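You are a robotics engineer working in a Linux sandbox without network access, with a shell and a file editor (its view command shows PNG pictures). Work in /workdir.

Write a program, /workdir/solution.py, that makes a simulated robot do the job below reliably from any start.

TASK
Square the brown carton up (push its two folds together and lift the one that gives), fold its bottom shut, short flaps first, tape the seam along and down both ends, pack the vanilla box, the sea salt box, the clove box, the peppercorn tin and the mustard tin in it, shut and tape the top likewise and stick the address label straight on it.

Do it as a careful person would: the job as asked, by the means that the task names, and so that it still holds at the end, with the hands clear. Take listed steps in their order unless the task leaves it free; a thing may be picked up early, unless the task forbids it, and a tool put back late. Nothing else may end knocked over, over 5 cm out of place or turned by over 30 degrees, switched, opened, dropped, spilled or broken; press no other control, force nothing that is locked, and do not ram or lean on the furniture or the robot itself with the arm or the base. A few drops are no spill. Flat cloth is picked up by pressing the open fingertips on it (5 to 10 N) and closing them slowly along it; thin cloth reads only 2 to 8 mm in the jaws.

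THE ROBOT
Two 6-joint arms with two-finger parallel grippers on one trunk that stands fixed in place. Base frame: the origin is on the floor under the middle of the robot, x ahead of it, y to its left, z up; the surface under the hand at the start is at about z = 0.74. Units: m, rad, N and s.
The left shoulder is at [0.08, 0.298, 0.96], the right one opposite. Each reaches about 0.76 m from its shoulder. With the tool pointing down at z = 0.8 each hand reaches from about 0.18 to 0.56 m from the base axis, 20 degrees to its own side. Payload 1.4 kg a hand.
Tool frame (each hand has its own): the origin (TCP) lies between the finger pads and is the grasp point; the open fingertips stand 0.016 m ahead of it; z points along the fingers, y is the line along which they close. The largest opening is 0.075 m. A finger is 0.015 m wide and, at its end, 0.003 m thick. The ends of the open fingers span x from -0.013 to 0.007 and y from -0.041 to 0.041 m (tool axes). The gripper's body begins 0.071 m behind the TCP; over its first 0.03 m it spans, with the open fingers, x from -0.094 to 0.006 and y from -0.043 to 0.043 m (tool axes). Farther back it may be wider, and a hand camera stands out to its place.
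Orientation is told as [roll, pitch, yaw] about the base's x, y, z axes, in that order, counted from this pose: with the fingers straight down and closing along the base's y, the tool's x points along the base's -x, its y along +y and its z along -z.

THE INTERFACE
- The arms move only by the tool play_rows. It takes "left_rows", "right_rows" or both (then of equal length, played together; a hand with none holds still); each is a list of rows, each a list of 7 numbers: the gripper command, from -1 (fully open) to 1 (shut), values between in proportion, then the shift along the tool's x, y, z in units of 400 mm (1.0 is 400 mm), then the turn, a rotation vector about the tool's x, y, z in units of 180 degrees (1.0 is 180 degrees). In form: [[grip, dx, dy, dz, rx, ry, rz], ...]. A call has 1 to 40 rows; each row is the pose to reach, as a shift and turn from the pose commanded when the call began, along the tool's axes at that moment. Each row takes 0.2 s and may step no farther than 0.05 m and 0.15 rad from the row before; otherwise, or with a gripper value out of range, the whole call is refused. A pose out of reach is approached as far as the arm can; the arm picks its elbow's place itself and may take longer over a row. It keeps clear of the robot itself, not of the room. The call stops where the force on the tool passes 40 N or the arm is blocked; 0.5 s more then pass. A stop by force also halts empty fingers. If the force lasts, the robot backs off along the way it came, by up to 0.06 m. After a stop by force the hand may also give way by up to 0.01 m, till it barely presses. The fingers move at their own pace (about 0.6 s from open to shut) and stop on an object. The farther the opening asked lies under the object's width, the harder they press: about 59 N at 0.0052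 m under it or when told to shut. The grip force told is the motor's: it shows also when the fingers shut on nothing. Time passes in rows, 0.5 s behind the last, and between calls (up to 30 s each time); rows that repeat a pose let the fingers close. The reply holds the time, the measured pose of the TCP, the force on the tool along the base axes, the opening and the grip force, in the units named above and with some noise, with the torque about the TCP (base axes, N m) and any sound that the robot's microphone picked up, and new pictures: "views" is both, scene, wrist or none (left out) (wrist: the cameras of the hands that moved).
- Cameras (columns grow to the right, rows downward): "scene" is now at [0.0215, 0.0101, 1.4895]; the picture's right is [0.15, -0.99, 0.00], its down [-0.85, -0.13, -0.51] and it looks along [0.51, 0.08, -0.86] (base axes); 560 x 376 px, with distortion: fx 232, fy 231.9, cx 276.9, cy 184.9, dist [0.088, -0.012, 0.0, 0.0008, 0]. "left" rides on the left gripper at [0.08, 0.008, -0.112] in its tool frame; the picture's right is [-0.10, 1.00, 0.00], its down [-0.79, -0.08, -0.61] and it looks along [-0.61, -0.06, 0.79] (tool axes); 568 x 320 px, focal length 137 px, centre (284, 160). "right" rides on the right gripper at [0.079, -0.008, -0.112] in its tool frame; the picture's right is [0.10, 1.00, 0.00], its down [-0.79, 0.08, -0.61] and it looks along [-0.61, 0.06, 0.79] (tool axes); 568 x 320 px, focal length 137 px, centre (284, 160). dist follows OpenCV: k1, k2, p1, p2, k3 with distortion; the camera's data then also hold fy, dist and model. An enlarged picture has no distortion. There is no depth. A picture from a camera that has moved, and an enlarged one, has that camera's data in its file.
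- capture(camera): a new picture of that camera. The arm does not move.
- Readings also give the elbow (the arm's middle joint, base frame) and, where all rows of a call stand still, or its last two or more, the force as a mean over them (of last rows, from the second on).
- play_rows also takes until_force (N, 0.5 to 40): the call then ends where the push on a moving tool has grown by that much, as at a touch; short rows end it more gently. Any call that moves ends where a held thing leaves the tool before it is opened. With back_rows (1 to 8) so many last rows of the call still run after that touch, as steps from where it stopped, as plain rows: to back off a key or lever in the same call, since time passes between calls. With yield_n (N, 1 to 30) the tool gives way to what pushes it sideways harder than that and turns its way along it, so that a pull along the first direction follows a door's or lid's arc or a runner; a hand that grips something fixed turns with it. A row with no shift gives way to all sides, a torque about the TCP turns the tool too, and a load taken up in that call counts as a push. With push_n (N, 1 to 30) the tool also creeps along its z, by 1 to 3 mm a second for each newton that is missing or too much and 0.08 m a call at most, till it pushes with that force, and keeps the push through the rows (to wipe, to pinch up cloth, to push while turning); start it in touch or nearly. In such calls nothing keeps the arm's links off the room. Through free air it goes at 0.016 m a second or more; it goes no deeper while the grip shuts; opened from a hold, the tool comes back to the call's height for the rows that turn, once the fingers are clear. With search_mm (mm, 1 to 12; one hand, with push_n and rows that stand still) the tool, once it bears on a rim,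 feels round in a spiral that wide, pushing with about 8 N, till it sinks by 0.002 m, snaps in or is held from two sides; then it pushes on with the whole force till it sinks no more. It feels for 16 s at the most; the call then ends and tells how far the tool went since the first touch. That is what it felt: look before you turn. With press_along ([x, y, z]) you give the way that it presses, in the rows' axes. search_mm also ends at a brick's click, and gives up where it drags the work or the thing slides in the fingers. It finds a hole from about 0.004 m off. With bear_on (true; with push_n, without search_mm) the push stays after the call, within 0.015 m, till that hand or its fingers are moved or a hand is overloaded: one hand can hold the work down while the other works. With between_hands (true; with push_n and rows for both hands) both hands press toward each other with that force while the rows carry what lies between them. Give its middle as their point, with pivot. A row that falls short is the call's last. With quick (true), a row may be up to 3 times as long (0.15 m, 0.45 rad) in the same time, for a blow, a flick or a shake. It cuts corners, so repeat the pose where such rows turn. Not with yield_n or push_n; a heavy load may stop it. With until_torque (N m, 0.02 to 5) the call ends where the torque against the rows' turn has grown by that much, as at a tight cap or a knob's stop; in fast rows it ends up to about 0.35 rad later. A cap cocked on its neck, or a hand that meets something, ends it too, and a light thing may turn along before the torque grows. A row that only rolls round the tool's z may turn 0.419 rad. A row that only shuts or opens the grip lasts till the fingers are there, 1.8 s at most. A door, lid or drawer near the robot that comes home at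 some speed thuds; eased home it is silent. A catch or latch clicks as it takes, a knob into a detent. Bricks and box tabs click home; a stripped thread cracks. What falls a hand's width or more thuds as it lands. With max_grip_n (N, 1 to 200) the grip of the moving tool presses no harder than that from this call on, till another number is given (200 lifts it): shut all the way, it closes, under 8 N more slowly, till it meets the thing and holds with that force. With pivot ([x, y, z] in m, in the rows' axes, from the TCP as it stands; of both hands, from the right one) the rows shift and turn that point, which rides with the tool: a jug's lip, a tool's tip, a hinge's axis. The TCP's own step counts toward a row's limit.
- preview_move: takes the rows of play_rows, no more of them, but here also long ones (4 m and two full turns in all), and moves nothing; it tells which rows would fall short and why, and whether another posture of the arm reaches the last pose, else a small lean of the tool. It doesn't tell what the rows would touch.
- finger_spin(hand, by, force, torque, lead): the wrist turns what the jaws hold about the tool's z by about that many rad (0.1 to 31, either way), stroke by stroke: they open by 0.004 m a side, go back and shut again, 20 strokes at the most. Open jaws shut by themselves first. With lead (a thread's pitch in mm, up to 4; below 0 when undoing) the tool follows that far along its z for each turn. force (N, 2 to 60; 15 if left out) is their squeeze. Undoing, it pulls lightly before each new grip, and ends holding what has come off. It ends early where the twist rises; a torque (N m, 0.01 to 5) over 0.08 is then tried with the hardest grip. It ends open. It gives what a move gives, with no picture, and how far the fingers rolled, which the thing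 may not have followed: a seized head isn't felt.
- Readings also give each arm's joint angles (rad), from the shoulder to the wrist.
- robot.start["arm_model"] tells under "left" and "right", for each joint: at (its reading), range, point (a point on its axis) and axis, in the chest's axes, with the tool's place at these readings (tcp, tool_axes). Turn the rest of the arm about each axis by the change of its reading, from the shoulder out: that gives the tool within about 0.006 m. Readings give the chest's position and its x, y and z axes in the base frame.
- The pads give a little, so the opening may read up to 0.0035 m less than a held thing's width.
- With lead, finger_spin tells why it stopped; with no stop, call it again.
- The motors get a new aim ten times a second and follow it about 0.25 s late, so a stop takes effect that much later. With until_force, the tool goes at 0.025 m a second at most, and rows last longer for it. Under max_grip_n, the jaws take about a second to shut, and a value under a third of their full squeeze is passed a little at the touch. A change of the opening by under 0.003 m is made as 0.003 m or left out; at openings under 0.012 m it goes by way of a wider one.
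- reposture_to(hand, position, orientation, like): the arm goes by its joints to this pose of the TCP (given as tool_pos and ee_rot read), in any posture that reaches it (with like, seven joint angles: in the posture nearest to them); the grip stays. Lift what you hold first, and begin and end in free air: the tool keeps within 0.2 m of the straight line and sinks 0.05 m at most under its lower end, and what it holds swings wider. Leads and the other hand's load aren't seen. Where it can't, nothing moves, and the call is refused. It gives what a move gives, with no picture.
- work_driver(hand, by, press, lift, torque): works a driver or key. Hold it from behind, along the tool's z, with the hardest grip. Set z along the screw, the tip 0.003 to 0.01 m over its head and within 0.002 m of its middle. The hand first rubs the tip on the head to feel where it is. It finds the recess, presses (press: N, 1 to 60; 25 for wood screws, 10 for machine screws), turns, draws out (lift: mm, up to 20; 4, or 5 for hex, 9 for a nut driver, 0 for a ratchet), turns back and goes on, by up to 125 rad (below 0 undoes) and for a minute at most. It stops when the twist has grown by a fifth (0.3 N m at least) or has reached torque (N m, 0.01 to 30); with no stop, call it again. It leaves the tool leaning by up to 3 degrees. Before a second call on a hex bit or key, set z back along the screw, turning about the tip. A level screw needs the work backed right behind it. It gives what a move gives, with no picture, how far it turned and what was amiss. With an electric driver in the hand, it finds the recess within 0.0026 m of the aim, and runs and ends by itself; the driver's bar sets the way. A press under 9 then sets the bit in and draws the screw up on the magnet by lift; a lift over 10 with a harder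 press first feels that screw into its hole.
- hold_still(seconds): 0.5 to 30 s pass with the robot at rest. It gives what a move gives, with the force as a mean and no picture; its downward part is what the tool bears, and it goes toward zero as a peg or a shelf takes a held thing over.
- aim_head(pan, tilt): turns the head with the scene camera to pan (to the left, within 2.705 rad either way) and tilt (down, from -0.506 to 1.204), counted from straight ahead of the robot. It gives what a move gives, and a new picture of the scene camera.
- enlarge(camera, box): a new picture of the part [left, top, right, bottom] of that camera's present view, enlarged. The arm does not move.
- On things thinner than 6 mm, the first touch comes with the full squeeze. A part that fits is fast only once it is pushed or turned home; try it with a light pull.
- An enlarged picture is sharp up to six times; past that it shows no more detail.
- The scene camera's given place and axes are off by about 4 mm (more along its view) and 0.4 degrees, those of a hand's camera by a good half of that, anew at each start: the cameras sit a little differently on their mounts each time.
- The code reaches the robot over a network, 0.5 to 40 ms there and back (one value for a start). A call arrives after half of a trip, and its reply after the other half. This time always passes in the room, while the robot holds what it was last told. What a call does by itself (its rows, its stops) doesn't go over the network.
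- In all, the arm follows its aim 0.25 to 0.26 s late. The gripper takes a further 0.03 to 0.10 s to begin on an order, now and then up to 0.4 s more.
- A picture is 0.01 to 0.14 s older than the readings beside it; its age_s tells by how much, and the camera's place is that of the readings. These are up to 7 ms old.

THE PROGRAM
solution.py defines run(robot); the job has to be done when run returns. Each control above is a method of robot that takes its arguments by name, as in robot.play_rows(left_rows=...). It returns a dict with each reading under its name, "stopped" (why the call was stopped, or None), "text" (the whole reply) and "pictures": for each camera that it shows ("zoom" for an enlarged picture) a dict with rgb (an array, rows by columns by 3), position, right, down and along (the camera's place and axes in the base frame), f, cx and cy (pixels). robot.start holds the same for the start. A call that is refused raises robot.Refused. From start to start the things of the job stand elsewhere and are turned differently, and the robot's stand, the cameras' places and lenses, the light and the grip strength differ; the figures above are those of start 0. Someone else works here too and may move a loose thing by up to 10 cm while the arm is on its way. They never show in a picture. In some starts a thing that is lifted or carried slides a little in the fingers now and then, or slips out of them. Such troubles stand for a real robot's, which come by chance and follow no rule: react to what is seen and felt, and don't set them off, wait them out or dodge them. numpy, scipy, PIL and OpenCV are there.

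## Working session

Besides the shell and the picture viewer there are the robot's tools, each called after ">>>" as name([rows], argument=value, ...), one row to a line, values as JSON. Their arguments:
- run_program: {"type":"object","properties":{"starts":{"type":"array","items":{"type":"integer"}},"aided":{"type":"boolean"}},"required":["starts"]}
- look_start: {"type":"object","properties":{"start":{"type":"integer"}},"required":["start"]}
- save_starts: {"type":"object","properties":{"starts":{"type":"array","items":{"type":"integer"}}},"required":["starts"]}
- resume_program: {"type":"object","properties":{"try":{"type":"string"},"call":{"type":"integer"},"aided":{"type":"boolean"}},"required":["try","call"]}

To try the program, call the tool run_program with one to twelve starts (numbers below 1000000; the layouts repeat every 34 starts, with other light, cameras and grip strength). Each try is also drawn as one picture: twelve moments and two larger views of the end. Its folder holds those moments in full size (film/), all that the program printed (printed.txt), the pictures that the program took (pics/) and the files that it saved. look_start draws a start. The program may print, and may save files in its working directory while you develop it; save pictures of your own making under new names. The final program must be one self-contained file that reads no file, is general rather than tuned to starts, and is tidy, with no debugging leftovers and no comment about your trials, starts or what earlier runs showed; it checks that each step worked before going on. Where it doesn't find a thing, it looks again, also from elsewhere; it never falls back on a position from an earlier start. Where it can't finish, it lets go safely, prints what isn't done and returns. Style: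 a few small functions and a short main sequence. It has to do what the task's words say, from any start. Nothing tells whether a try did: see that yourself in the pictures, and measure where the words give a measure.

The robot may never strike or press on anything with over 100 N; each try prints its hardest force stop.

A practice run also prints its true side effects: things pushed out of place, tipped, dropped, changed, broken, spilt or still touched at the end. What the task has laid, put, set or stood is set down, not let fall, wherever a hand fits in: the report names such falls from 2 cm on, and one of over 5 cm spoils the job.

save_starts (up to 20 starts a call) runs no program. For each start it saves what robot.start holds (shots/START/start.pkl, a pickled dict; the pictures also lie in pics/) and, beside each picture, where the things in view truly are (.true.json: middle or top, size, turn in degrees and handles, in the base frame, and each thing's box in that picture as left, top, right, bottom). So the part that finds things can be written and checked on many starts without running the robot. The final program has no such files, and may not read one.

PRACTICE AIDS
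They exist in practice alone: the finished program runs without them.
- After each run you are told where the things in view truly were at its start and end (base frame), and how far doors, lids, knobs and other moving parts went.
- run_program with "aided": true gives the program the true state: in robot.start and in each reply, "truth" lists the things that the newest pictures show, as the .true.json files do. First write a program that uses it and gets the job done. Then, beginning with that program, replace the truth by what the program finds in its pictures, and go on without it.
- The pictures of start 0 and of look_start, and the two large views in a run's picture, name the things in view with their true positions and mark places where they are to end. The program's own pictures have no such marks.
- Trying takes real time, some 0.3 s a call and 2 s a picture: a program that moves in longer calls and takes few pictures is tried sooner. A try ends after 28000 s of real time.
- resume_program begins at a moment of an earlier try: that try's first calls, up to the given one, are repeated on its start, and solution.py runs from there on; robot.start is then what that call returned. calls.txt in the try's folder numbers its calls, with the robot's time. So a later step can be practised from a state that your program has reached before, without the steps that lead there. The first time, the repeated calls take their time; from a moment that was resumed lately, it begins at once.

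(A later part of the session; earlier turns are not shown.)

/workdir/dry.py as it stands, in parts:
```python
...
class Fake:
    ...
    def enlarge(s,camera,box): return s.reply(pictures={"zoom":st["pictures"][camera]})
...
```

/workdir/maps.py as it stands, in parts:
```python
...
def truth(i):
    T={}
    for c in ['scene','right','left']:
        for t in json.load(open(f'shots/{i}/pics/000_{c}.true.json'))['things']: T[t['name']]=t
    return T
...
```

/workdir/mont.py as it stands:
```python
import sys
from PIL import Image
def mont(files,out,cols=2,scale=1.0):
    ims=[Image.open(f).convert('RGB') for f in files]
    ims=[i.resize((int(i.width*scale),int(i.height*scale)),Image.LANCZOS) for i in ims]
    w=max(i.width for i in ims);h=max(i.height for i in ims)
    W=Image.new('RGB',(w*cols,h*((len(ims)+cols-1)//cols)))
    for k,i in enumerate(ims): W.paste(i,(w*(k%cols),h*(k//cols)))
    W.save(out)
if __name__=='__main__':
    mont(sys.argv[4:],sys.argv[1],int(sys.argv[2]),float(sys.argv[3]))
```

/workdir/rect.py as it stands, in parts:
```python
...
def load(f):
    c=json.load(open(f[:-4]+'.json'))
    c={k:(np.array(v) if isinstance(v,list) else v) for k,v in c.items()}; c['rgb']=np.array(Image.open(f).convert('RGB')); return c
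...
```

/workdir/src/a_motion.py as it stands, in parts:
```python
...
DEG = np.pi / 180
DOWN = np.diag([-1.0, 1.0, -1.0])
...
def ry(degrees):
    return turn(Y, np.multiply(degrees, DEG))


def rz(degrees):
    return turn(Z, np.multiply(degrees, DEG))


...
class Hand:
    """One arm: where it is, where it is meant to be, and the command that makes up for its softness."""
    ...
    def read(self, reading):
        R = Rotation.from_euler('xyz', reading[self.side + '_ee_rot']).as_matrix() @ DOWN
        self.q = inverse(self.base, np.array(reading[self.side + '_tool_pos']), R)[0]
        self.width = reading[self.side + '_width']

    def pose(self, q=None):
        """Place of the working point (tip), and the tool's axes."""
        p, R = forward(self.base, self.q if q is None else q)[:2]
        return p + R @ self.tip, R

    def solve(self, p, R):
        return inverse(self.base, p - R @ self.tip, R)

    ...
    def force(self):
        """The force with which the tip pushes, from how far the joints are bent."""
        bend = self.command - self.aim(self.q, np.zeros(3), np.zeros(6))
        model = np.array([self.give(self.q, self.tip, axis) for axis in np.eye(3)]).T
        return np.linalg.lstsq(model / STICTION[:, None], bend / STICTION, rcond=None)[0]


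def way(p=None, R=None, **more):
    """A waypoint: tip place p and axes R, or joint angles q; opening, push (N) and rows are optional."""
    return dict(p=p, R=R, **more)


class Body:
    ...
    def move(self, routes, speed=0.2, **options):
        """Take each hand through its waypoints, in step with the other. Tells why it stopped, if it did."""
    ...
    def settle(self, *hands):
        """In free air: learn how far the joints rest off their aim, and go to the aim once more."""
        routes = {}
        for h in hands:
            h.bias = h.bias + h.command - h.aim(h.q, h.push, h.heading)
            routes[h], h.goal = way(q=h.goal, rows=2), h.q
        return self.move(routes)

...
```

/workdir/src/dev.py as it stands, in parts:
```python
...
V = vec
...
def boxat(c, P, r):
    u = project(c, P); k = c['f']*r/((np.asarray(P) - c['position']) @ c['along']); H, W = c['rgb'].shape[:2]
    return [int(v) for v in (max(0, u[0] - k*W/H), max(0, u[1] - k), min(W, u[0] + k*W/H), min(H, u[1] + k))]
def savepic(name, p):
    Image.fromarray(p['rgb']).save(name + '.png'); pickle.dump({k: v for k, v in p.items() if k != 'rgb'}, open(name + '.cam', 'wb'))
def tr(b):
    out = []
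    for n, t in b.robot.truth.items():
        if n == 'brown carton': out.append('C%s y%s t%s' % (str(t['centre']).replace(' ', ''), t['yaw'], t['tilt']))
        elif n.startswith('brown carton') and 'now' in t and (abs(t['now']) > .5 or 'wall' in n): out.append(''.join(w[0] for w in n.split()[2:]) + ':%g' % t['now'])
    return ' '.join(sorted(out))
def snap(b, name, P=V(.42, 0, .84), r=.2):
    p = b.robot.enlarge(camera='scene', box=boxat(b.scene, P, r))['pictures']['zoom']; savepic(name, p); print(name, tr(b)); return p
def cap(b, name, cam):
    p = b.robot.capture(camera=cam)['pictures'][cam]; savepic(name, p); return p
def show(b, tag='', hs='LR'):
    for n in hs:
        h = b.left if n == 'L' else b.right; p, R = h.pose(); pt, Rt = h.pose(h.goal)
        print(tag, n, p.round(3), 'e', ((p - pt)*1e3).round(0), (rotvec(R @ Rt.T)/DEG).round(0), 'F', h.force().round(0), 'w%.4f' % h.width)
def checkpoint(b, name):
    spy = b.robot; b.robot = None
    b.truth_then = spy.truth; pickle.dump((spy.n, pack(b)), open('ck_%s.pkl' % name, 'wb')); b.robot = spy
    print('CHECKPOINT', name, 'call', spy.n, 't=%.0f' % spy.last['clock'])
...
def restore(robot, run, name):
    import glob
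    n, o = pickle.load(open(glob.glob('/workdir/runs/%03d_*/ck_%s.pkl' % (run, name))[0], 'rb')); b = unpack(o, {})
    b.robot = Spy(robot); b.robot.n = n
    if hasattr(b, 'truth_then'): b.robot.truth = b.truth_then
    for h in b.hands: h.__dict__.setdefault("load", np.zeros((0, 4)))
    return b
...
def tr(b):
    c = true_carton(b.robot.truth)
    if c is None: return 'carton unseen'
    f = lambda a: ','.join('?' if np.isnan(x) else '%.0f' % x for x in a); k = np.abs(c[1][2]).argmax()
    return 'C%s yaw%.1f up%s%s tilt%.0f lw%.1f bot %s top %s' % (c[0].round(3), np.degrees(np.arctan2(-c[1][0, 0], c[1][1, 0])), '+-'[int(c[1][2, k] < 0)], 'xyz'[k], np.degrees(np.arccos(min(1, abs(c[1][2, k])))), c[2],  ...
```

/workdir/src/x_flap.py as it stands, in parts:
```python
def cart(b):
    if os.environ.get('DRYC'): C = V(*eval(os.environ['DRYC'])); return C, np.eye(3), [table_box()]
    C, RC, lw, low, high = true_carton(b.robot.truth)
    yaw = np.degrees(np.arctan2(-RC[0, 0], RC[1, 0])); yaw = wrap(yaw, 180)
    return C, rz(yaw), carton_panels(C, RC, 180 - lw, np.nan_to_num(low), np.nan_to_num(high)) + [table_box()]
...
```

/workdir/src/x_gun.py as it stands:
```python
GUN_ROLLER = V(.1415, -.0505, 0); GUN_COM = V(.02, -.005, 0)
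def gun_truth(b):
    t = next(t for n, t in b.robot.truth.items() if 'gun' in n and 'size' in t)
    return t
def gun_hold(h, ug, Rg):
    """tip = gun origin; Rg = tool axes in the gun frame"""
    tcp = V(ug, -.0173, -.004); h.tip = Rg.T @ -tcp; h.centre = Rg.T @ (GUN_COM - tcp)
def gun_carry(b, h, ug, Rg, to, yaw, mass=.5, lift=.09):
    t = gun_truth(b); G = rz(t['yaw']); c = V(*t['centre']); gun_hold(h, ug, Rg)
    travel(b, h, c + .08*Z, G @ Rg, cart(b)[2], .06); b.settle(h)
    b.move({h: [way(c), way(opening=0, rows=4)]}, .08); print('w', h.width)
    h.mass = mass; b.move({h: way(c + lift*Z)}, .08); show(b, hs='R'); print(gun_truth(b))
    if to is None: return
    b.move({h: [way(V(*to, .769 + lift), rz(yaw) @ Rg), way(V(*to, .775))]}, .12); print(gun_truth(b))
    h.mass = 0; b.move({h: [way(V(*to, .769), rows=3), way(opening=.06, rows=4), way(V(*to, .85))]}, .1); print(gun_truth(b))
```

>>> resume_program(try="029_start30", call=43, aided=true)

```text
start 30: the program ran to its end; ended at 244 s after 24 calls; force stops 0; side effects: pc carton back bottom is still touched; pc carton front bottom is still touched; picture: runs/031_start30/film.png
truly, at the start (base frame, m): brown carton middle [0.441, -0.007, 0.742], turned -90.0 degrees; vanilla box middle [0.63, 0.241, 0.753], turned 88.0 degrees; brown carton inside top [0.396, -0.007, 0.818], turned -90.0 degrees; sea salt box middle [0.624, 0.038, 0.76], turned -25.0 degrees; clove box middle [0.67, -0.112, 0.758], turned -67.0 degrees; peppercorn tin middle [0.475, 0.169, 0.76], turned 166.0 degrees; mustard tin middle [0.38, 0.342, 0.76], turned 124.0 degrees; address label middle [0.6, -0.375, 0.815], turned -90.0 degrees; brown carton back bottom flap middle [0.352, -0.157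, 0.751], turned to 0.0 degrees (shut 90.0, open 0.0); brown carton back wall middle [0.441, -0.157, 0.751], turned to 178.0 degrees (shut 90.0, open 0.0); brown carton back top flap middle [0.529, -0.157, 0.751], turned to 0.0 degrees (shut 90.0, open 0.0); brown carton front bottom flap middle [0.352, -0.007, 0.742], turned to 0.0 degrees (shut 90.0, open 0.0); brown carton left bottom flap middle [0.356, 0.023, 0.748], turned to 0.0 degrees (shut 90.0, open 0.0); brown carton left wall middle [0.441, 0.023, 0.748], turned to 2.0 degrees (shut 90.0, open 0.0); brown carton left top flap middle [0.526, 0.023, 0.748], turned to 0.0 degrees (shut 90.0, open 0.0); label feeder middle [0.626, -0.375, 0.777], turned -90.0 degrees
truly, at the end (base frame, m): brown carton middle [0.348, -0.006, 0.866], turned -88.0 degrees; vanilla box middle [0.63, 0.241, 0.753], turned 88.0 degrees; brown carton inside top [0.425, -0.004, 0.911], turned -88.0 degrees; sea salt box middle [0.624, 0.038, 0.76], turned -25.0 degrees; clove box middle [0.67, -0.112, 0.758], turned -67.0 degrees; peppercorn tin middle [0.466, 0.419, 0.76], turned 167.0 degrees; mustard tin middle [0.38, 0.342, 0.76], turned 124.0 degrees; address label middle [0.6, -0.375, 0.815], turned -90.0 degrees; brown carton left bottom flap middle [0.422, 0.064, 0.913], turned to 90.1 degrees (shut 90.0, open 0.0); brown carton left wall middle [0.422, 0.103, 0.866], turned to 89.4 degrees (shut 90.0, open 0.0); brown carton back bottom flap middle [0.463, -0.004, 0.917], turned to 90.3 degrees (shut 90.0, open 0.0); brown carton front bottom flap middle [0.386, -0.005, 0.917], turned to 90.3 degrees (shut 90.0, open 0.0); brown carton back wall middle [0.502, -0.003, 0.866], turned to 90.6 degrees (shut 90.0, open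 0.0); brown carton right bottom flap middle [0.427, -0.073, 0.913], turned to 90.2 degrees (shut 90.0, open 0.0); brown carton left top flap middle [0.422, 0.102, 0.781], turned to -0.0 degrees (shut 90.0, open 0.0); brown carton back top flap middle [0.501, -0.003, 0.778], turned to 0.9 degrees (shut 90.0, open 0.0)
truly, parts that move: brown carton back bottom flap turns from 90 (shut) to 0 (open) degrees: 0 at the start, 0 to 90.3 on the way, 90.3 at the end; brown carton back wall turns from 90 (shut) to 0 (open) degrees: 178 at the start, 90 to 178 on the way, 90.6 at the end; brown carton back top flap turns from 90 (shut) to 0 (open) degrees: 0 at the start, 0 to 5 on the way, 0.9 at the end; brown carton front bottom flap turns from 90 (shut) to 0 (open) degrees: 0 at the start, 0 to 90.3 on the way, 90.3 at the end; brown carton left bottom flap turns from 90 (shut) to 0 (open) degrees: 0 at the start, 0 to 90.1 on the way, 90.1 at the end; brown carton left wall turns from 90 (shut) to 0 (open) degrees: 2 at the start, 2 to 90 on the way, 89.4 at the end; brown carton left top flap turns from 90 (shut) to 0 (open) degrees: 0 at the start, 0 to 0 on the way, -0 at the end; brown carton right bottom flap turns from 90 (shut) to 0 (open) degrees: 88.9 at the start, 88.8 to 90.2 on the way, 90.2 at the end
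C[ 0.424 88.8 bot 7,89,6,89 top ?,?,1,? [ 1.  0. -0.] [-1.  1. -1.] [-1. -0. -0.] [7. 2. 7.]
C[ 0.424 .3 bot 14,89,16,89 top ?,?,1,? [ 3. -0. -0.] [-2.  1. -1.] [-4. -0. -1.] [2. 2. 3.]
C[ 0.424 .0 bot 21,89,30,89 top ?,?,1,? [ 5. -0. -0.] [-1.  0. -2.] [-6. -1. -2.] [-5.  2. -3.]
C[ 0.424 .5 bot 29,89,33,89 top ?,?,1,? [ 5. -0. -1.] [-1. -0. -3.] [-5. -1. -2.] [ 4.  0. -1.]
C[ 0.424 .4 bot 36,89,36,89 top ?,?,1,? [ 4. -0. -1.] [-1. -0. -0.] [-5. -1. -3.] [ 9. -0.  3.]
C[ 0.424 .4 bot 43,89,56,89 top ?,?,1,? [ 4. -0. -2.] [-2. -0.  2.] [-6. -1. -4.] [ 1. -1. -0.]
C[ 0.429 .4 bot 48,89,80,89 top ?,?,5,? [ 4. -0. -3.] [ 1. -0.  6.] [-6. -1. -5.] [-16.   0. -11.]
C[ 0.429 .5 bot 56,89,81,89 top ?,?,5,? [ 3. -0. -4.] [ 2. -1.  7.] [-3. -1. -4.] [-6.  0. -4.]
C[ 0.428 5 bot 74,89,85,89 top -0,?,?,? [ 2. -0. -6.] [ 1.  2. -2.] [-1. -1. -4.] [ 1.  0. -0.]
C[ 0.428 5 bot 83,90,89,90 top -0,?,?,? [ 1. -0. -6.] [-0.  2. -2.] [-0. -1. -4.] [3. 0. 4.]
C[ 0.428 5 bot 90,90,90,90 top -0,?,?,? [ 1. -1. -6.] [ 1. -0.  0.] [ 0. -1. -5.] [ 7.  2. 11.]
long C[ 0.428 -0.004  0.866] yaw1.6 up-z tilt0 lw89.5 bot 90,90,90,90 top -0,?,?,?
 L [ 0.404 -0.     0.92 ] e [ 2.  2. -0.] [ 0. -0.  0.] F [ 1. -0. -7.] w0.0749
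 R [0.447 0.022 0.929] e [ 7.  4. 10.] [ 1. -2. -0.] F [  1.   4. -11.] w0.0000
long C[ 0.428 -0.004  0.866] yaw1.6 up-z tilt0 lw89.5 bot 90,90,90,90 top -0,?,?,?
  out C[ 0.426 -0.004  0.866] yaw1.6 up-z tilt0 lw89.4 bot 53,89,53,89 top ?,?,?,0
a1 C[ 0.426 -0.004  0.866] yaw1.6 up-z tilt0 lw89.4 bot 53,89,53,89 top 1,?,?,?
CHECKPOINT long call 63 t=237
held C[ 0.425 -0.004  0.866] yaw1.6 up-z tilt0 lw89.4 bot 90,90,90,90 top ?,-0,1,?
 L [0.427 0.06  0.924] e [3. 4. 1.] [ 1. -1.  0.] F [  1.  -3. -15.] w0.0493
a2 C[ 0.425 -0.004  0.866] yaw1.6 up-z tilt0 lw89.4 bot 90,90,90,90 top ?,-0,1,?
CHECKPOINT held call 67 t=244
```

```bash
cd /workdir; cat src/a_motion.py src/b_space.py src/dev.py src/x_gun.py > t0.py; cat > t.py <<'E'
from t0 import *
import pickle
st=pickle.load(open('shots/30/start.pkl','rb'))
L,R=Hand('left',st),Hand('right',st)
def Rg(d): d=d*DEG; return np.array([[0,0,-1],[-np.sin(d),-np.cos(d),0],[-np.cos(d),np.sin(d),0]])
def paths(top):
    a=[(-.12,top-.05,-35),(-.12,top,-30),(-.1,top+.012,-20),(0,top+.012,0),(.1,top+.012,0)]
    return a,[(.17,top+.012,0),(.17,top+.012,-55)],[(.11,top+.012,50),(.12,top-.03,55),(.12,top-.07,55),(.12,top-.07,25)]
for cx,cy,yaw in ((.425,0,0),(.47,0,0),(.5,0,0),(.47,-.05,0),(.47,.05,0),(.45,0,15),(.45,.05,25)):
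  out=[]
  for beta in (-15,0,15,30):
    G=ry(-beta)@DOWN@rz(180); R.tip=G.T@(GUN_ROLLER-V(-.05,-.0173,0))
    ms=[]
    for k in range(3):
      m=[]
      for top in (.92,.848):
        for y,z,d in paths(top)[k]: m.append(R.solve(V(cx,cy,0)+rz(yaw)@V(0,y,z),rz(yaw)@Rg(d)@G)[1])
      ms.append(min(m))
    out.append('b%d %.2f %.2f %.2f'%(beta,*ms))
  print(cx,cy,yaw,' | '.join(out))
E
python t.py
```

```text
0.425 0 0 b-15 -0.76 -0.34 0.14 | b0 -0.07 0.18 -0.61 | b15 0.21 0.41 -2.81 | b30 0.32 -0.87 -6.09
0.47 0 0 b-15 -0.54 -0.18 -0.16 | b0 0.02 0.25 -0.99 | b15 0.38 0.12 -2.85 | b30 -0.11 -1.22 -6.21
0.5 0 0 b-15 -0.42 -0.08 -0.37 | b0 0.09 0.30 -1.29 | b15 0.50 -0.16 -3.02 | b30 -0.33 -1.51 -6.32
0.47 -0.05 0 b-15 -0.54 -0.23 0.13 | b0 0.03 0.17 0.10 | b15 0.40 0.48 -1.53 | b30 0.55 -0.35 -4.60
0.47 0.05 0 b-15 -0.51 -0.11 -1.22 | b0 0.04 0.34 -2.19 | b15 0.39 -0.80 -4.31 | b30 -0.86 -2.20 -7.93
0.45 0 15 b-15 -0.34 -0.17 0.11 | b0 0.15 0.17 0.50 | b15 0.65 0.49 -0.47 | b30 0.67 0.10 -2.96
0.45 0.05 25 b-15 -0.17 -0.06 0.16 | b0 0.27 0.24 0.61 | b15 0.78 0.55 -0.26 | b30 0.56 -0.03 -2.36
```

```bash
cd /workdir; cat >> src/x_gun.py <<'E'
def gun_axes(d):
    d = d*DEG; return np.array([[0, 0, -1], [-np.sin(d), -np.cos(d), 0], [-np.cos(d), np.sin(d), 0]])
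E
cat > src/e8.py <<'E'
def run(robot):
    b = restore(robot, 31, 'held'); L, R = b.hands
    gun_carry(b, R, -.075, ry(-18) @ DOWN, (.38, -.46), 55, lift=.05)
    snap(b, 'a0', V(.42, -.42, .76))
    G = ry(-8) @ DOWN @ rz(180)
    if os.environ.get('DRYC'): b.robot.start['truth']; [t.update(centre=[.38, -.46, .769], yaw=55) for t in b.robot.truth.values() if 'gun' in t['name']]
    gun_carry(b, R, -.052, G, None, 0, lift=.1)
    R.tip = R.tip + G.T @ GUN_ROLLER; b.G = G
    C, F, P = cart(b)
    q = R.solve(C + F @ V(0, -.17, .06), F @ gun_axes(-35) @ G)[0]
    b.move({R: way(q=q)}, .12); b.settle(R); show(b)
    snap(b, 'a1', V(.42, -.2, .95), .2); cap(b, 'a2', 'right'); cap(b, 'a3', 'left'); print(gun_truth(b))
    checkpoint(b, 'gun')
E
./mk.sh a_motion.py b_space.py dev.py x_flap.py x_gun.py e8.py; W=.022 DRYC="(.425,0,.866)" python dry.py 30 | tail -2
```

```text
Traceback (most recent call last):
  File "/workdir/dry.py", line 40, in <module>
    G['run'](f); print('DRY OK t=%.0f'%f.t)
    ~~~~~~~~^^^
  File "/workdir/solution.py", line 566, in run
    gun_carry(b, R, -.075, ry(-18) @ DOWN, (.38, -.46), 55, lift=.05)
    ~~~~~~~~~^^^^^^^^^^^^^^^^^^^^^^^^^^^^^^^^^^^^^^^^^^^^^^^^^^^^^^^^
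  File "/workdir/solution.py", line 555, in gun_carry
    t = gun_truth(b); G = rz(t['yaw']); c = V(*t['centre']); gun_hold(h, ug, Rg)
  File "/workdir/solution.py", line 549, in gun_truth
    t = next(t for n, t in b.robot.truth.items() if 'gun' in n and 'size' in t)
StopIteration
```

>>> resume_program(try="031_start30", call=67, aided=true)

```text
start 30: the program crashed; ended at 244 s after 0 calls; force stops 0; side effects: pc carton back bottom is still touched; pc carton front bottom is still touched; picture: runs/032_start30/film.png
truly, at the start (base frame, m): brown carton middle [0.441, -0.007, 0.742], turned -90.0 degrees; vanilla box middle [0.63, 0.241, 0.753], turned 88.0 degrees; brown carton inside top [0.396, -0.007, 0.818], turned -90.0 degrees; sea salt box middle [0.624, 0.038, 0.76], turned -25.0 degrees; clove box middle [0.67, -0.112, 0.758], turned -67.0 degrees; peppercorn tin middle [0.475, 0.169, 0.76], turned 166.0 degrees; mustard tin middle [0.38, 0.342, 0.76], turned 124.0 degrees; address label middle [0.6, -0.375, 0.815], turned -90.0 degrees; brown carton back bottom flap middle [0.352, -0.157, 0.751], turned to 0.0 degrees (shut 90.0, open 0.0); brown carton back wall middle [0.441, -0.157, 0.751], turned to 178.0 degrees (shut 90.0, open 0.0); brown carton back top flap middle [0.529, -0.157, 0.751], turned to 0.0 degrees (shut 90.0, open 0.0); brown carton front bottom flap middle [0.352, -0.007, 0.742], turned to 0.0 degrees (shut 90.0, open 0.0); brown carton left bottom flap middle [0.356, 0.023, 0.748], turned to 0.0 degrees (shut 90.0, open 0.0); brown carton left wall middle [0.441, 0.023, 0.748], turned to 2.0 degrees (shut 90.0, open 0.0); brown carton left top flap middle [0.526, 0.023, 0.748], turned to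 0.0 degrees (shut 90.0, open 0.0); label feeder middle [0.626, -0.375, 0.777], turned -90.0 degrees
truly, at the end (base frame, m): brown carton middle [0.348, -0.006, 0.866], turned -88.0 degrees; vanilla box middle [0.63, 0.241, 0.753], turned 88.0 degrees; brown carton inside top [0.425, -0.004, 0.911], turned -88.0 degrees; sea salt box middle [0.624, 0.038, 0.76], turned -25.0 degrees; clove box middle [0.67, -0.112, 0.758], turned -67.0 degrees; peppercorn tin middle [0.466, 0.419, 0.76], turned 167.0 degrees; mustard tin middle [0.38, 0.342, 0.76], turned 124.0 degrees; address label middle [0.6, -0.375, 0.815], turned -90.0 degrees; brown carton left bottom flap middle [0.422, 0.064, 0.913], turned to 90.1 degrees (shut 90.0, open 0.0); brown carton left wall middle [0.422, 0.103, 0.866], turned to 89.4 degrees (shut 90.0, open 0.0); brown carton back bottom flap middle [0.463, -0.004, 0.917], turned to 90.3 degrees (shut 90.0, open 0.0); brown carton front bottom flap middle [0.386, -0.005, 0.917], turned to 90.3 degrees (shut 90.0, open 0.0); brown carton back wall middle [0.502, -0.003, 0.866], turned to 90.6 degrees (shut 90.0, open 0.0); brown carton right bottom flap middle [0.427, -0.073, 0.913], turned to 90.2 degrees (shut 90.0, open 0.0); brown carton left top flap middle [0.422, 0.102, 0.781], turned to -0.0 degrees (shut 90.0, open 0.0); brown carton back top flap middle [0.501, -0.003, 0.778], turned to 0.9 degrees (shut 90.0, open 0.0)
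truly, parts that move: brown carton back bottom flap turns from 90 (shut) to 0 (open) degrees: 0 at the start, 0 to 90.3 on the way, 90.3 at the end; brown carton back wall turns from 90 (shut) to 0 (open) degrees: 178 at the start, 90 to 178 on the way, 90.6 at the end; brown carton back top flap turns from 90 (shut) to 0 (open) degrees: 0 at the start, 0 to 5 on the way, 0.9 at the end; brown carton front bottom flap turns from 90 (shut) to 0 (open) degrees: 0 at the start, 0 to 90.3 on the way, 90.3 at the end; brown carton left bottom flap turns from 90 (shut) to 0 (open) degrees: 0 at the start, 0 to 90.1 on the way, 90.1 at the end; brown carton left wall turns from 90 (shut) to 0 (open) degrees: 2 at the start, 2 to 90 on the way, 89.4 at the end; brown carton left top flap turns from 90 (shut) to 0 (open) degrees: 0 at the start, 0 to 0 on the way, -0 at the end; brown carton right bottom flap turns from 90 (shut) to 0 (open) degrees: 88.9 at the start, 88.8 to 90.2 on the way, 90.2 at the end
Traceback (most recent call last):
  File "solution.py", line 566, in run
    gun_carry(b, R, -.075, ry(-18) @ DOWN, (.38, -.46), 55, lift=.05)
    ~~~~~~~~~^^^^^^^^^^^^^^^^^^^^^^^^^^^^^^^^^^^^^^^^^^^^^^^^^^^^^^^^
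  File "solution.py", line 555, in gun_carry
    t = gun_truth(b); G = rz(t['yaw']); c = V(*t['centre']); gun_hold(h, ug, Rg)
  File "solution.py", line 549, in gun_truth
    t = next(t for n, t in b.robot.truth.items() if 'gun' in n and 'size' in t)
StopIteration
```

```bash
cd /workdir; python - <<'E'
s=open('/workdir/src/x_gun.py').read()
s=s.replace("""    t = next(t for n, t in b.robot.truth.items() if 'gun' in n and 'size' in t)
    return t""","""    t = next((t for n, t in b.robot.truth.items() if 'gun' in n and 'size' in t), None)
    if t: b.gun = {k: t[k] for k in ('centre', 'yaw', 'tilt')}
    return dict(b.gun, seen=bool(t))""")
s=s.replace("way(V(*to, .85))]}, .1); print(gun_truth(b))","way(V(*to, .85))]}, .1); b.gun = dict(centre=[*to, .769], yaw=yaw); cap(b, 'w2', 'right'); print(gun_truth(b))")
s=s.replace("cart(b)[2], .06); b.settle(h)","b.P, .06); b.settle(h); cap(b, 'w1', 'right')")
open('/workdir/src/x_gun.py','w').write(s)
s=open('/workdir/src/e8.py').read()
s=s.replace("L, R = b.hands\n","L, R = b.hands; b.gun = dict(centre=[.494, -.498, .769], yaw=5); b.C, b.F, b.P = C, F, P = cart(b)\n").replace("    C, F, P = cart(b)\n","")
s='\n'.join(l for l in s.split('\n') if 'DRYC' not in l)
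open('/workdir/src/e8.py','w').write(s)
E
./mk.sh a_motion.py b_space.py dev.py x_flap.py x_gun.py e8.py; W=.022 python dry.py 30 | tail -2
```

```text
CHECKPOINT gun call 87 t=29
DRY OK t=29
```

>>> resume_program(try="031_start30", call=67, aided=true)

```text
start 30: the program ran to its end; ended at 277 s after 20 calls; force stops 0; side effects: pc carton back bottom is still touched; pc carton front bottom is still touched; pc gun is still touched; picture: runs/033_start30/film.png
truly, at the start (base frame, m): brown carton middle [0.441, -0.007, 0.742], turned -90.0 degrees; vanilla box middle [0.63, 0.241, 0.753], turned 88.0 degrees; brown carton inside top [0.396, -0.007, 0.818], turned -90.0 degrees; sea salt box middle [0.624, 0.038, 0.76], turned -25.0 degrees; clove box middle [0.67, -0.112, 0.758], turned -67.0 degrees; peppercorn tin middle [0.475, 0.169, 0.76], turned 166.0 degrees; mustard tin middle [0.38, 0.342, 0.76], turned 124.0 degrees; address label middle [0.6, -0.375, 0.815], turned -90.0 degrees; brown carton back bottom flap middle [0.352, -0.157, 0.751], turned to 0.0 degrees (shut 90.0, open 0.0); brown carton back wall middle [0.441, -0.157, 0.751], turned to 178.0 degrees (shut 90.0, open 0.0); brown carton back top flap middle [0.529, -0.157, 0.751], turned to 0.0 degrees (shut 90.0, open 0.0); brown carton front bottom flap middle [0.352, -0.007, 0.742], turned to 0.0 degrees (shut 90.0, open 0.0); brown carton left bottom flap middle [0.356, 0.023, 0.748], turned to 0.0 degrees (shut 90.0, open 0.0); brown carton left wall middle [0.441, 0.023, 0.748], turned to 2.0 degrees (shut 90.0, open 0.0); brown carton left top flap middle [0.526, 0.023, 0.748], turned to 0.0 degrees (shut 90.0, open 0.0); label feeder middle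 [0.626, -0.375, 0.777], turned -90.0 degrees
truly, at the end (base frame, m): brown carton middle [0.349, -0.006, 0.866], turned -88.0 degrees; vanilla box middle [0.63, 0.241, 0.753], turned 88.0 degrees; brown carton inside top [0.425, -0.004, 0.911], turned -88.0 degrees; sea salt box middle [0.624, 0.038, 0.76], turned -25.0 degrees; clove box middle [0.67, -0.112, 0.758], turned -67.0 degrees; peppercorn tin middle [0.466, 0.419, 0.76], turned 167.0 degrees; mustard tin middle [0.38, 0.342, 0.76], turned 124.0 degrees; address label middle [0.6, -0.375, 0.815], turned -90.0 degrees; brown carton left bottom flap middle [0.423, 0.064, 0.913], turned to 90.1 degrees (shut 90.0, open 0.0); red tape gun middle [0.436, -0.299, 1.009], turned 93.0 degrees; brown carton left wall middle [0.423, 0.102, 0.866], turned to 89.4 degrees (shut 90.0, open 0.0); brown carton back bottom flap middle [0.464, -0.004, 0.917], turned to 90.3 degrees (shut 90.0, open 0.0); brown carton front bottom flap middle [0.387, -0.005, 0.917], turned to 90.3 degrees (shut 90.0, open 0.0); brown carton back wall middle [0.502, -0.003, 0.866], turned to 90.6 degrees (shut 90.0, open 0.0); brown carton right bottom flap middle [0.428, -0.073, 0.913], turned to 90.1 degrees (shut 90.0, open 0.0); brown carton left top flap middle [0.423, 0.102, 0.781], turned to -0.0 degrees (shut 90.0, open 0.0)
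truly, parts that move: brown carton back bottom flap turns from 90 (shut) to 0 (open) degrees: 0 at the start, 0 to 90.3 on the way, 90.3 at the end; brown carton back wall turns from 90 (shut) to 0 (open) degrees: 178 at the start, 90.6 to 178 on the way, 90.6 at the end; brown carton back top flap turns from 90 (shut) to 0 (open) degrees: 0 at the start, 0 to 0 on the way, 0 at the end; brown carton front bottom flap turns from 90 (shut) to 0 (open) degrees: 0 at the start, 0 to 90.3 on the way, 90.3 at the end; brown carton left bottom flap turns from 90 (shut) to 0 (open) degrees: 0 at the start, 0 to 90.1 on the way, 90.1 at the end; brown carton left wall turns from 90 (shut) to 0 (open) degrees: 2 at the start, 2 to 89.4 on the way, 89.4 at the end; brown carton left top flap turns from 90 (shut) to 0 (open) degrees: 0 at the start, 0 to 0 on the way, -0 at the end; brown carton right bottom flap turns from 90 (shut) to 0 (open) degrees: 90.2 at the start, 90.1 to 90.2 on the way, 90.1 at the end
w 0.0217
 R [ 0.498 -0.501  0.818] e [ 4. -3. -1.] [ 0. -0. -0.] F [-0.  0.  0.] w0.0217
{'centre': [0.496, -0.497, 0.815], 'yaw': 4.0, 'tilt': 0, 'seen': True}
{'centre': [0.384, -0.462, 0.778], 'yaw': 53.0, 'tilt': 1, 'seen': True}
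{'centre': [0.379, -0.462, 0.769], 'yaw': 54.0, 'tilt': 0, 'seen': True}
a0 C[ 0.425 -0.004  0.866] yaw1.6 up-z tilt0 lw89.4 bot 90,90,90,90 top ?,-0,?,?
w 0.022
 R [ 0.379 -0.461  0.87 ] e [0. 1. 1.] [ 0. -0. -0.] F [-1. -1.  1.] w0.0220
{'centre': [0.378, -0.461, 0.866], 'yaw': 54.0, 'tilt': 1, 'seen': True}
 L [0.428 0.06  0.923] e [3. 4. 1.] [ 1. -1.  0.] F [  0.  -2. -14.] w0.0493
 R [ 0.43  -0.173  0.926] e [ 0.  1. -1.] [-0. -0.  0.] F [ 1.  1. -1.] w0.0220
a1 C[ 0.426 -0.004  0.866] yaw1.6 up-z tilt0 lw89.4 bot 90,90,90,90 top ?,-0,?,?
{'centre': [0.436, -0.299, 1.009], 'yaw': 93.0, 'tilt': 89, 'seen': True}
CHECKPOINT gun call 87 t=276
```

```bash
cd /workdir; R=runs/033_start30; python mont.py pics/m.png 2 1 $R/a1.png $R/a2.png $R/a3.png $R/w1.png
```

```text
(no output)
```

View /workdir/pics/m.png

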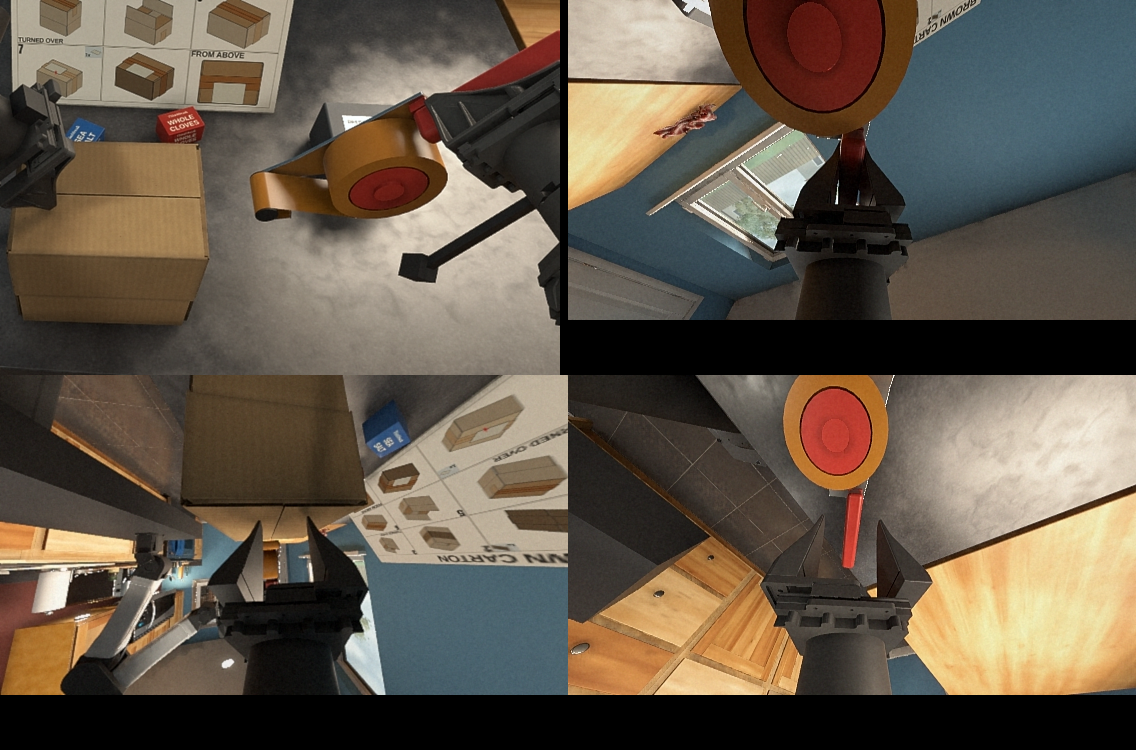

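```bash
cd /workdir; cat > src/e9.py <<'E'
def run(robot):
    b = restore(robot, 33, 'gun'); L, R = b.hands; C, F = b.C, b.F; G = b.G
    def at(y, z, d, fy=0, fz=0): return way(C + F @ V(-.004, y, .054 + z), F @ gun_axes(d) @ G, push=F @ V(0, fy, fz))
    def go(tag, *ws, v=.04, pic=True):
        b.move({R: list(ws)}, v); p = F.T @ (R.pose()[0] - C) - V(0, 0, .054); e = R.pose()[0] - R.pose(R.goal)[0]
        if pic: savepic(tag, b.robot.enlarge(camera='scene', box=boxat(b.scene, V(.42, p[1], .92), .11))['pictures']['zoom'])
        print(tag, (p*1e3).round(0), 'e', (e*1e3).round(0), 'F', R.force().round(1), b.robot.last['right_wrist_force'], tr(b)[:22])
    go('b0', at(-.14, -.045, -35), pic=False)
    go('b1', at(-.1205, -.045, -35), at(-.1205, -.045, -35, 4))
    go('b2', at(-.1205, -.02, -33, 4), pic=False)
    go('b3', at(-.1205, 0, -30, 4))
    go('b4', *[at(-.1085 - .012*np.cos(a), .012*np.sin(a), -25, 4*np.cos(a), -4*np.sin(a)) for a in (.5, 1, 1.57)], at(-.09, .012, -20, 0, -4))
    go('b5', at(-.05, .012, -10, 0, -4), pic=False)
    go('b6', at(-.01, .012, -10, 0, -4))
    checkpoint(b, 'half')
E
./mk.sh a_motion.py b_space.py dev.py x_flap.py x_gun.py e9.py; W=.022 python dry.py 30 | tail -1
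```

```text
DRY OK t=11
```

>>> resume_program(try="033_start30", call=87, aided=true)

```text
start 30: the program ran to its end; ended at 288 s after 11 calls; force stops 0; side effects: pc carton back bottom is still touched; pc carton front bottom is still touched; pc gun is still touched; picture: runs/034_start30/film.png
truly, at the start (base frame, m): brown carton middle [0.441, -0.007, 0.742], turned -90.0 degrees; vanilla box middle [0.63, 0.241, 0.753], turned 88.0 degrees; brown carton inside top [0.396, -0.007, 0.818], turned -90.0 degrees; sea salt box middle [0.624, 0.038, 0.76], turned -25.0 degrees; clove box middle [0.67, -0.112, 0.758], turned -67.0 degrees; peppercorn tin middle [0.475, 0.169, 0.76], turned 166.0 degrees; mustard tin middle [0.38, 0.342, 0.76], turned 124.0 degrees; address label middle [0.6, -0.375, 0.815], turned -90.0 degrees; brown carton back bottom flap middle [0.352, -0.157, 0.751], turned to 0.0 degrees (shut 90.0, open 0.0); brown carton back wall middle [0.441, -0.157, 0.751], turned to 178.0 degrees (shut 90.0, open 0.0); brown carton back top flap middle [0.529, -0.157, 0.751], turned to 0.0 degrees (shut 90.0, open 0.0); brown carton front bottom flap middle [0.352, -0.007, 0.742], turned to 0.0 degrees (shut 90.0, open 0.0); brown carton left bottom flap middle [0.356, 0.023, 0.748], turned to 0.0 degrees (shut 90.0, open 0.0); brown carton left wall middle [0.441, 0.023, 0.748], turned to 2.0 degrees (shut 90.0, open 0.0); brown carton left top flap middle [0.526, 0.023, 0.748], turned to 0.0 degrees (shut 90.0, open 0.0); label feeder middle [0.626, -0.375, 0.777], turned -90.0 degrees
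truly, at the end (base frame, m): brown carton middle [0.349, -0.006, 0.866], turned -88.0 degrees; vanilla box middle [0.63, 0.241, 0.753], turned 88.0 degrees; brown carton inside top [0.425, -0.004, 0.911], turned -88.0 degrees; sea salt box middle [0.624, 0.038, 0.76], turned -25.0 degrees; clove box middle [0.67, -0.112, 0.758], turned -67.0 degrees; peppercorn tin middle [0.466, 0.419, 0.76], turned 167.0 degrees; mustard tin middle [0.38, 0.342, 0.76], turned 124.0 degrees; address label middle [0.6, -0.375, 0.815], turned -90.0 degrees; brown carton left bottom flap middle [0.423, 0.064, 0.913], turned to 90.1 degrees (shut 90.0, open 0.0); red tape gun middle [0.407, -0.152, 1.013], turned -132.0 degrees; brown carton left wall middle [0.423, 0.102, 0.866], turned to 89.4 degrees (shut 90.0, open 0.0); brown carton back bottom flap middle [0.464, -0.004, 0.917], turned to 90.3 degrees (shut 90.0, open 0.0); brown carton front bottom flap middle [0.387, -0.005, 0.917], turned to 90.3 degrees (shut 90.0, open 0.0); brown carton back wall middle [0.502, -0.003, 0.866], turned to 90.6 degrees (shut 90.0, open 0.0); brown carton right bottom flap middle [0.428, -0.073, 0.913], turned to 90.1 degrees (shut 90.0, open 0.0); brown carton left top flap middle [0.423, 0.102, 0.781], turned to -0.0 degrees (shut 90.0, open 0.0)
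truly, parts that move: brown carton back bottom flap turns from 90 (shut) to 0 (open) degrees: 0 at the start, 0 to 90.3 on the way, 90.3 at the end; brown carton back wall turns from 90 (shut) to 0 (open) degrees: 178 at the start, 90.6 to 178 on the way, 90.6 at the end; brown carton back top flap turns from 90 (shut) to 0 (open) degrees: 0 at the start, 0 to 0 on the way, 0 at the end; brown carton front bottom flap turns from 90 (shut) to 0 (open) degrees: 0 at the start, 0 to 90.3 on the way, 90.3 at the end; brown carton left bottom flap turns from 90 (shut) to 0 (open) degrees: 0 at the start, 0 to 90.1 on the way, 90.1 at the end; brown carton left wall turns from 90 (shut) to 0 (open) degrees: 2 at the start, 2 to 89.4 on the way, 89.4 at the end; brown carton left top flap turns from 90 (shut) to 0 (open) degrees: 0 at the start, 0 to 0 on the way, -0 at the end; brown carton right bottom flap turns from 90 (shut) to 0 (open) degrees: 90.2 at the start, 90.1 to 90.2 on the way, 90.1 at the end
b0 [  -5. -138.  -47.] e [-1.  2. -2.] F [-1.9 -1.6  1.9] [0.1, -0.8, -0.3] C[ 0.426 -0.004  0.866
b1 [  -6. -114.  -44.] e [-2.  6.  1.] F [-1.6  2.2  1.4] [1.9, -5.1, -4.9] C[ 0.426 -0.004  0.866
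b2 [  -7. -114.  -24.] e [-3.  6. -4.] F [-4.4 -0.5  3.6] [1.2, -3.7, -8.8] C[ 0.426 -0.004  0.866
b3 [  -9. -114.   -2.] e [-5.  6. -2.] F [-3.4  0.3  3.2] [-1.0, -5.2, -6.9] C[ 0.426 -0.004  0.866
b4 [ -37. -114.  -40.] e [-33. -25. -52.] F [-3.  -1.3  4. ] [-1.7, -1.6, -7.6] C[ 0.426 -0.004  0.866
b5 [ -37. -111.  -46.] e [-32. -62. -58.] F [-4.1  2.4  4.4] [-1.8, -5.8, -5.5] C[ 0.426 -0.004  0.866
b6 [ -41. -108.  -52.] e [-34. -99. -64.] F [-3.3  5.5  3.4] [0.1, -8.7, -7.5] C[ 0.426 -0.004  0.866
CHECKPOINT half call 98 t=288
```

```bash
cd /workdir; R=runs/034_start30; python mont.py pics/m.png 2 1 $R/b1.png $R/b3.png $R/b4.png $R/b6.png; cat > rep.py <<'E'
import re,sys,glob
f=glob.glob('runs/%03d_*/replies.txt'%int(sys.argv[1]))[0]; side=sys.argv[2]
for l in open(f):
    parts=l.strip().split(' | ')
    if len(parts)<3: continue
    other=[p for p in parts[1:] if not re.match(r'(left|right)[_ ](tool_pos|ee_rot|wrist_force|torque|width|finger_force|joint|elbow)|chest|head',p)]
    print(parts[0][:40],[p.split(': ')[1] for p in parts if p.startswith(side) and any(k in p for k in sys.argv[3:])],other or '')
E
python rep.py 34 right force torque angles
```

```text
#88 play_rows clock: 279.1 ['[0.1, -0.8, -0.3]', '[-0.13, 0.1, 0.04]', '58.2', '[-0.101, -0.363, 0.0, 2.712, -0.656, 1.367, 0.592]'] 
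#89 play_rows clock: 280.6 ['[1.9, -5.1, -4.9]', '[-0.55, -0.04, 0.07]', '58.1', '[-0.009, -0.372, 0.0, 2.717, -0.658, 1.445, 0.611]'] 
#91 play_rows clock: 282.1 ['[1.2, -3.7, -8.8]', '[-0.54, -0.2, -0.07]', '57.5', '[0.021, -0.445, 0.0, 2.637, -0.494, 1.482, 0.586]'] 
#92 play_rows clock: 283.3 ['[-1.0, -5.2, -6.9]', '[-0.59, -0.08, 0.0]', '57.8', '[0.07, -0.499, 0.0, 2.536, -0.335, 1.534, 0.539]'] 
#94 play_rows clock: 285.2 ['[-1.7, -1.6, -7.6]', '[0.02, -0.18, -0.03]', '58.2', '[0.375, -0.443, 0.0, 2.395, -0.098, 1.883, 0.344]'] 
#96 play_rows clock: 286.9 ['[-1.8, -5.8, -5.5]', '[-0.36, -0.06, 0.12]', '57.7', '[0.66, -0.281, 0.0, 2.234, -0.038, 2.229, 0.18]'] 
#97 play_rows clock: 288.4 ['[0.1, -8.7, -7.5]', '[-0.85, -0.25, 0.31]', '58.0', '[0.756, -0.182, 0.0, 2.157, 0.0, 2.379, 0.159]'] 
```

View /workdir/pics/m.png

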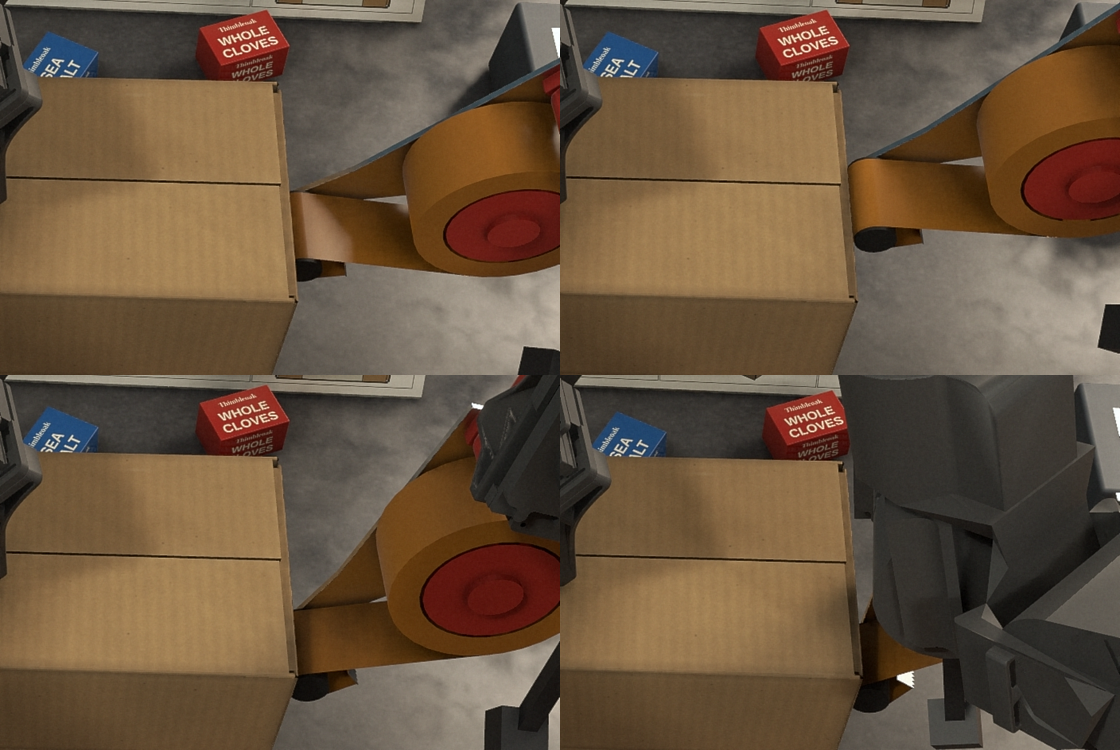

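```bash
cd /workdir; cat > src/x_tape.py <<'E'
def taper(b):
    L, R = b.hands; C, F = b.C, b.F; G = b.G
    def at(y, z, d, fy=0, fz=0, **k): return way(C + F @ V(-.002, y, .054 + z), F @ gun_axes(d) @ G, push=F @ V(0, fy, fz), **k)
    def go(tag, *ws, v=.04, pic=True):
        b.move({R: list(ws)}, v); p = F.T @ (R.pose()[0] - C) - V(0, 0, .054); e = R.pose()[0] - R.pose(R.goal)[0]
        if pic: savepic(tag, b.robot.enlarge(camera='scene', box=boxat(b.scene, V(.42, p[1], .92 + p[2]), .09))['pictures']['zoom'])
        print(tag, (p*1e3).round(0), 'e', (e*1e3).round(0), b.robot.last['right_wrist_force'], b.robot.last['right_torque'], tr(b)[:22])
    return at, go
E
cat > src/e9.py <<'E'
def run(robot):
    b = restore(robot, 33, 'gun'); at, go = taper(b)
    for i, (d, f) in enumerate(((-35, 9), (-60, 6), (-80, 6))):
        go('b%d0' % i, at(-.14, -.05, d), pic=False, v=.1)
        go('b%d1' % i, at(-.1145, -.05, d), at(-.1145, -.05, d, f), at(-.1145, -.05, d, f, rows=6))
        go('b%d2' % i, at(-.1145, -.03, d, f), at(-.1145, -.03, d), at(-.155, -.02, d))
E
./mk.sh a_motion.py b_space.py dev.py x_flap.py x_gun.py x_tape.py e9.py; W=.022 python dry.py 30 | tail -1
```

```text
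b12 [   7. -156.    3.] e [10. -1. 23.] [-0.3, -0.7, -0.2] [-0.01, 0.02, 0.01] Traceback (most recent call last):
  File "/workdir/dry.py", line 40, in <module>
    G['run'](f); print('DRY OK t=%.0f'%f.t)
    ~~~~~~~~^^^
  File "/workdir/solution.py", line 576, in run
    go('b%d0' % i, at(-.14, -.05, d), pic=False, v=.1)
    ~~^^^^^^^^^^^^^^^^^^^^^^^^^^^^^^^^^^^^^^^^^^^^^^^^
  File "/workdir/solution.py", line 569, in go
    b.move({R: list(ws)}, v); p = F.T @ (R.pose()[0] - C) - V(0, 0, .054); e = R.pose()[0] - R.pose(R.goal)[0]
    ~~~~~~^^^^^^^^^^^^^^^^^^
  File "/workdir/solution.py", line 190, in move
    states[h] += self.steps(h, states[h][-1], points[h], count)
                 ~~~~~~~~~~^^^^^^^^^^^^^^^^^^^^^^^^^^^^^^^^^^^^
  File "/workdir/solution.py", line 165, in steps
    raise Failed('the %s hand cannot reach %s' % (hand.side, p1.round(3)))
<run_path>.Failed: the right hand cannot reach [ 0.427 -0.144  0.87 ]
```

```bash
cd /workdir; sed -i 's/((-35, 9), (-60, 6), (-80, 6))/((-35, 9), (-62, 7))/' src/e9.py; ./mk.sh a_motion.py b_space.py dev.py x_flap.py x_gun.py x_tape.py e9.py; W=.022 python dry.py 30 | tail -1
```

```text
DRY OK t=15
```

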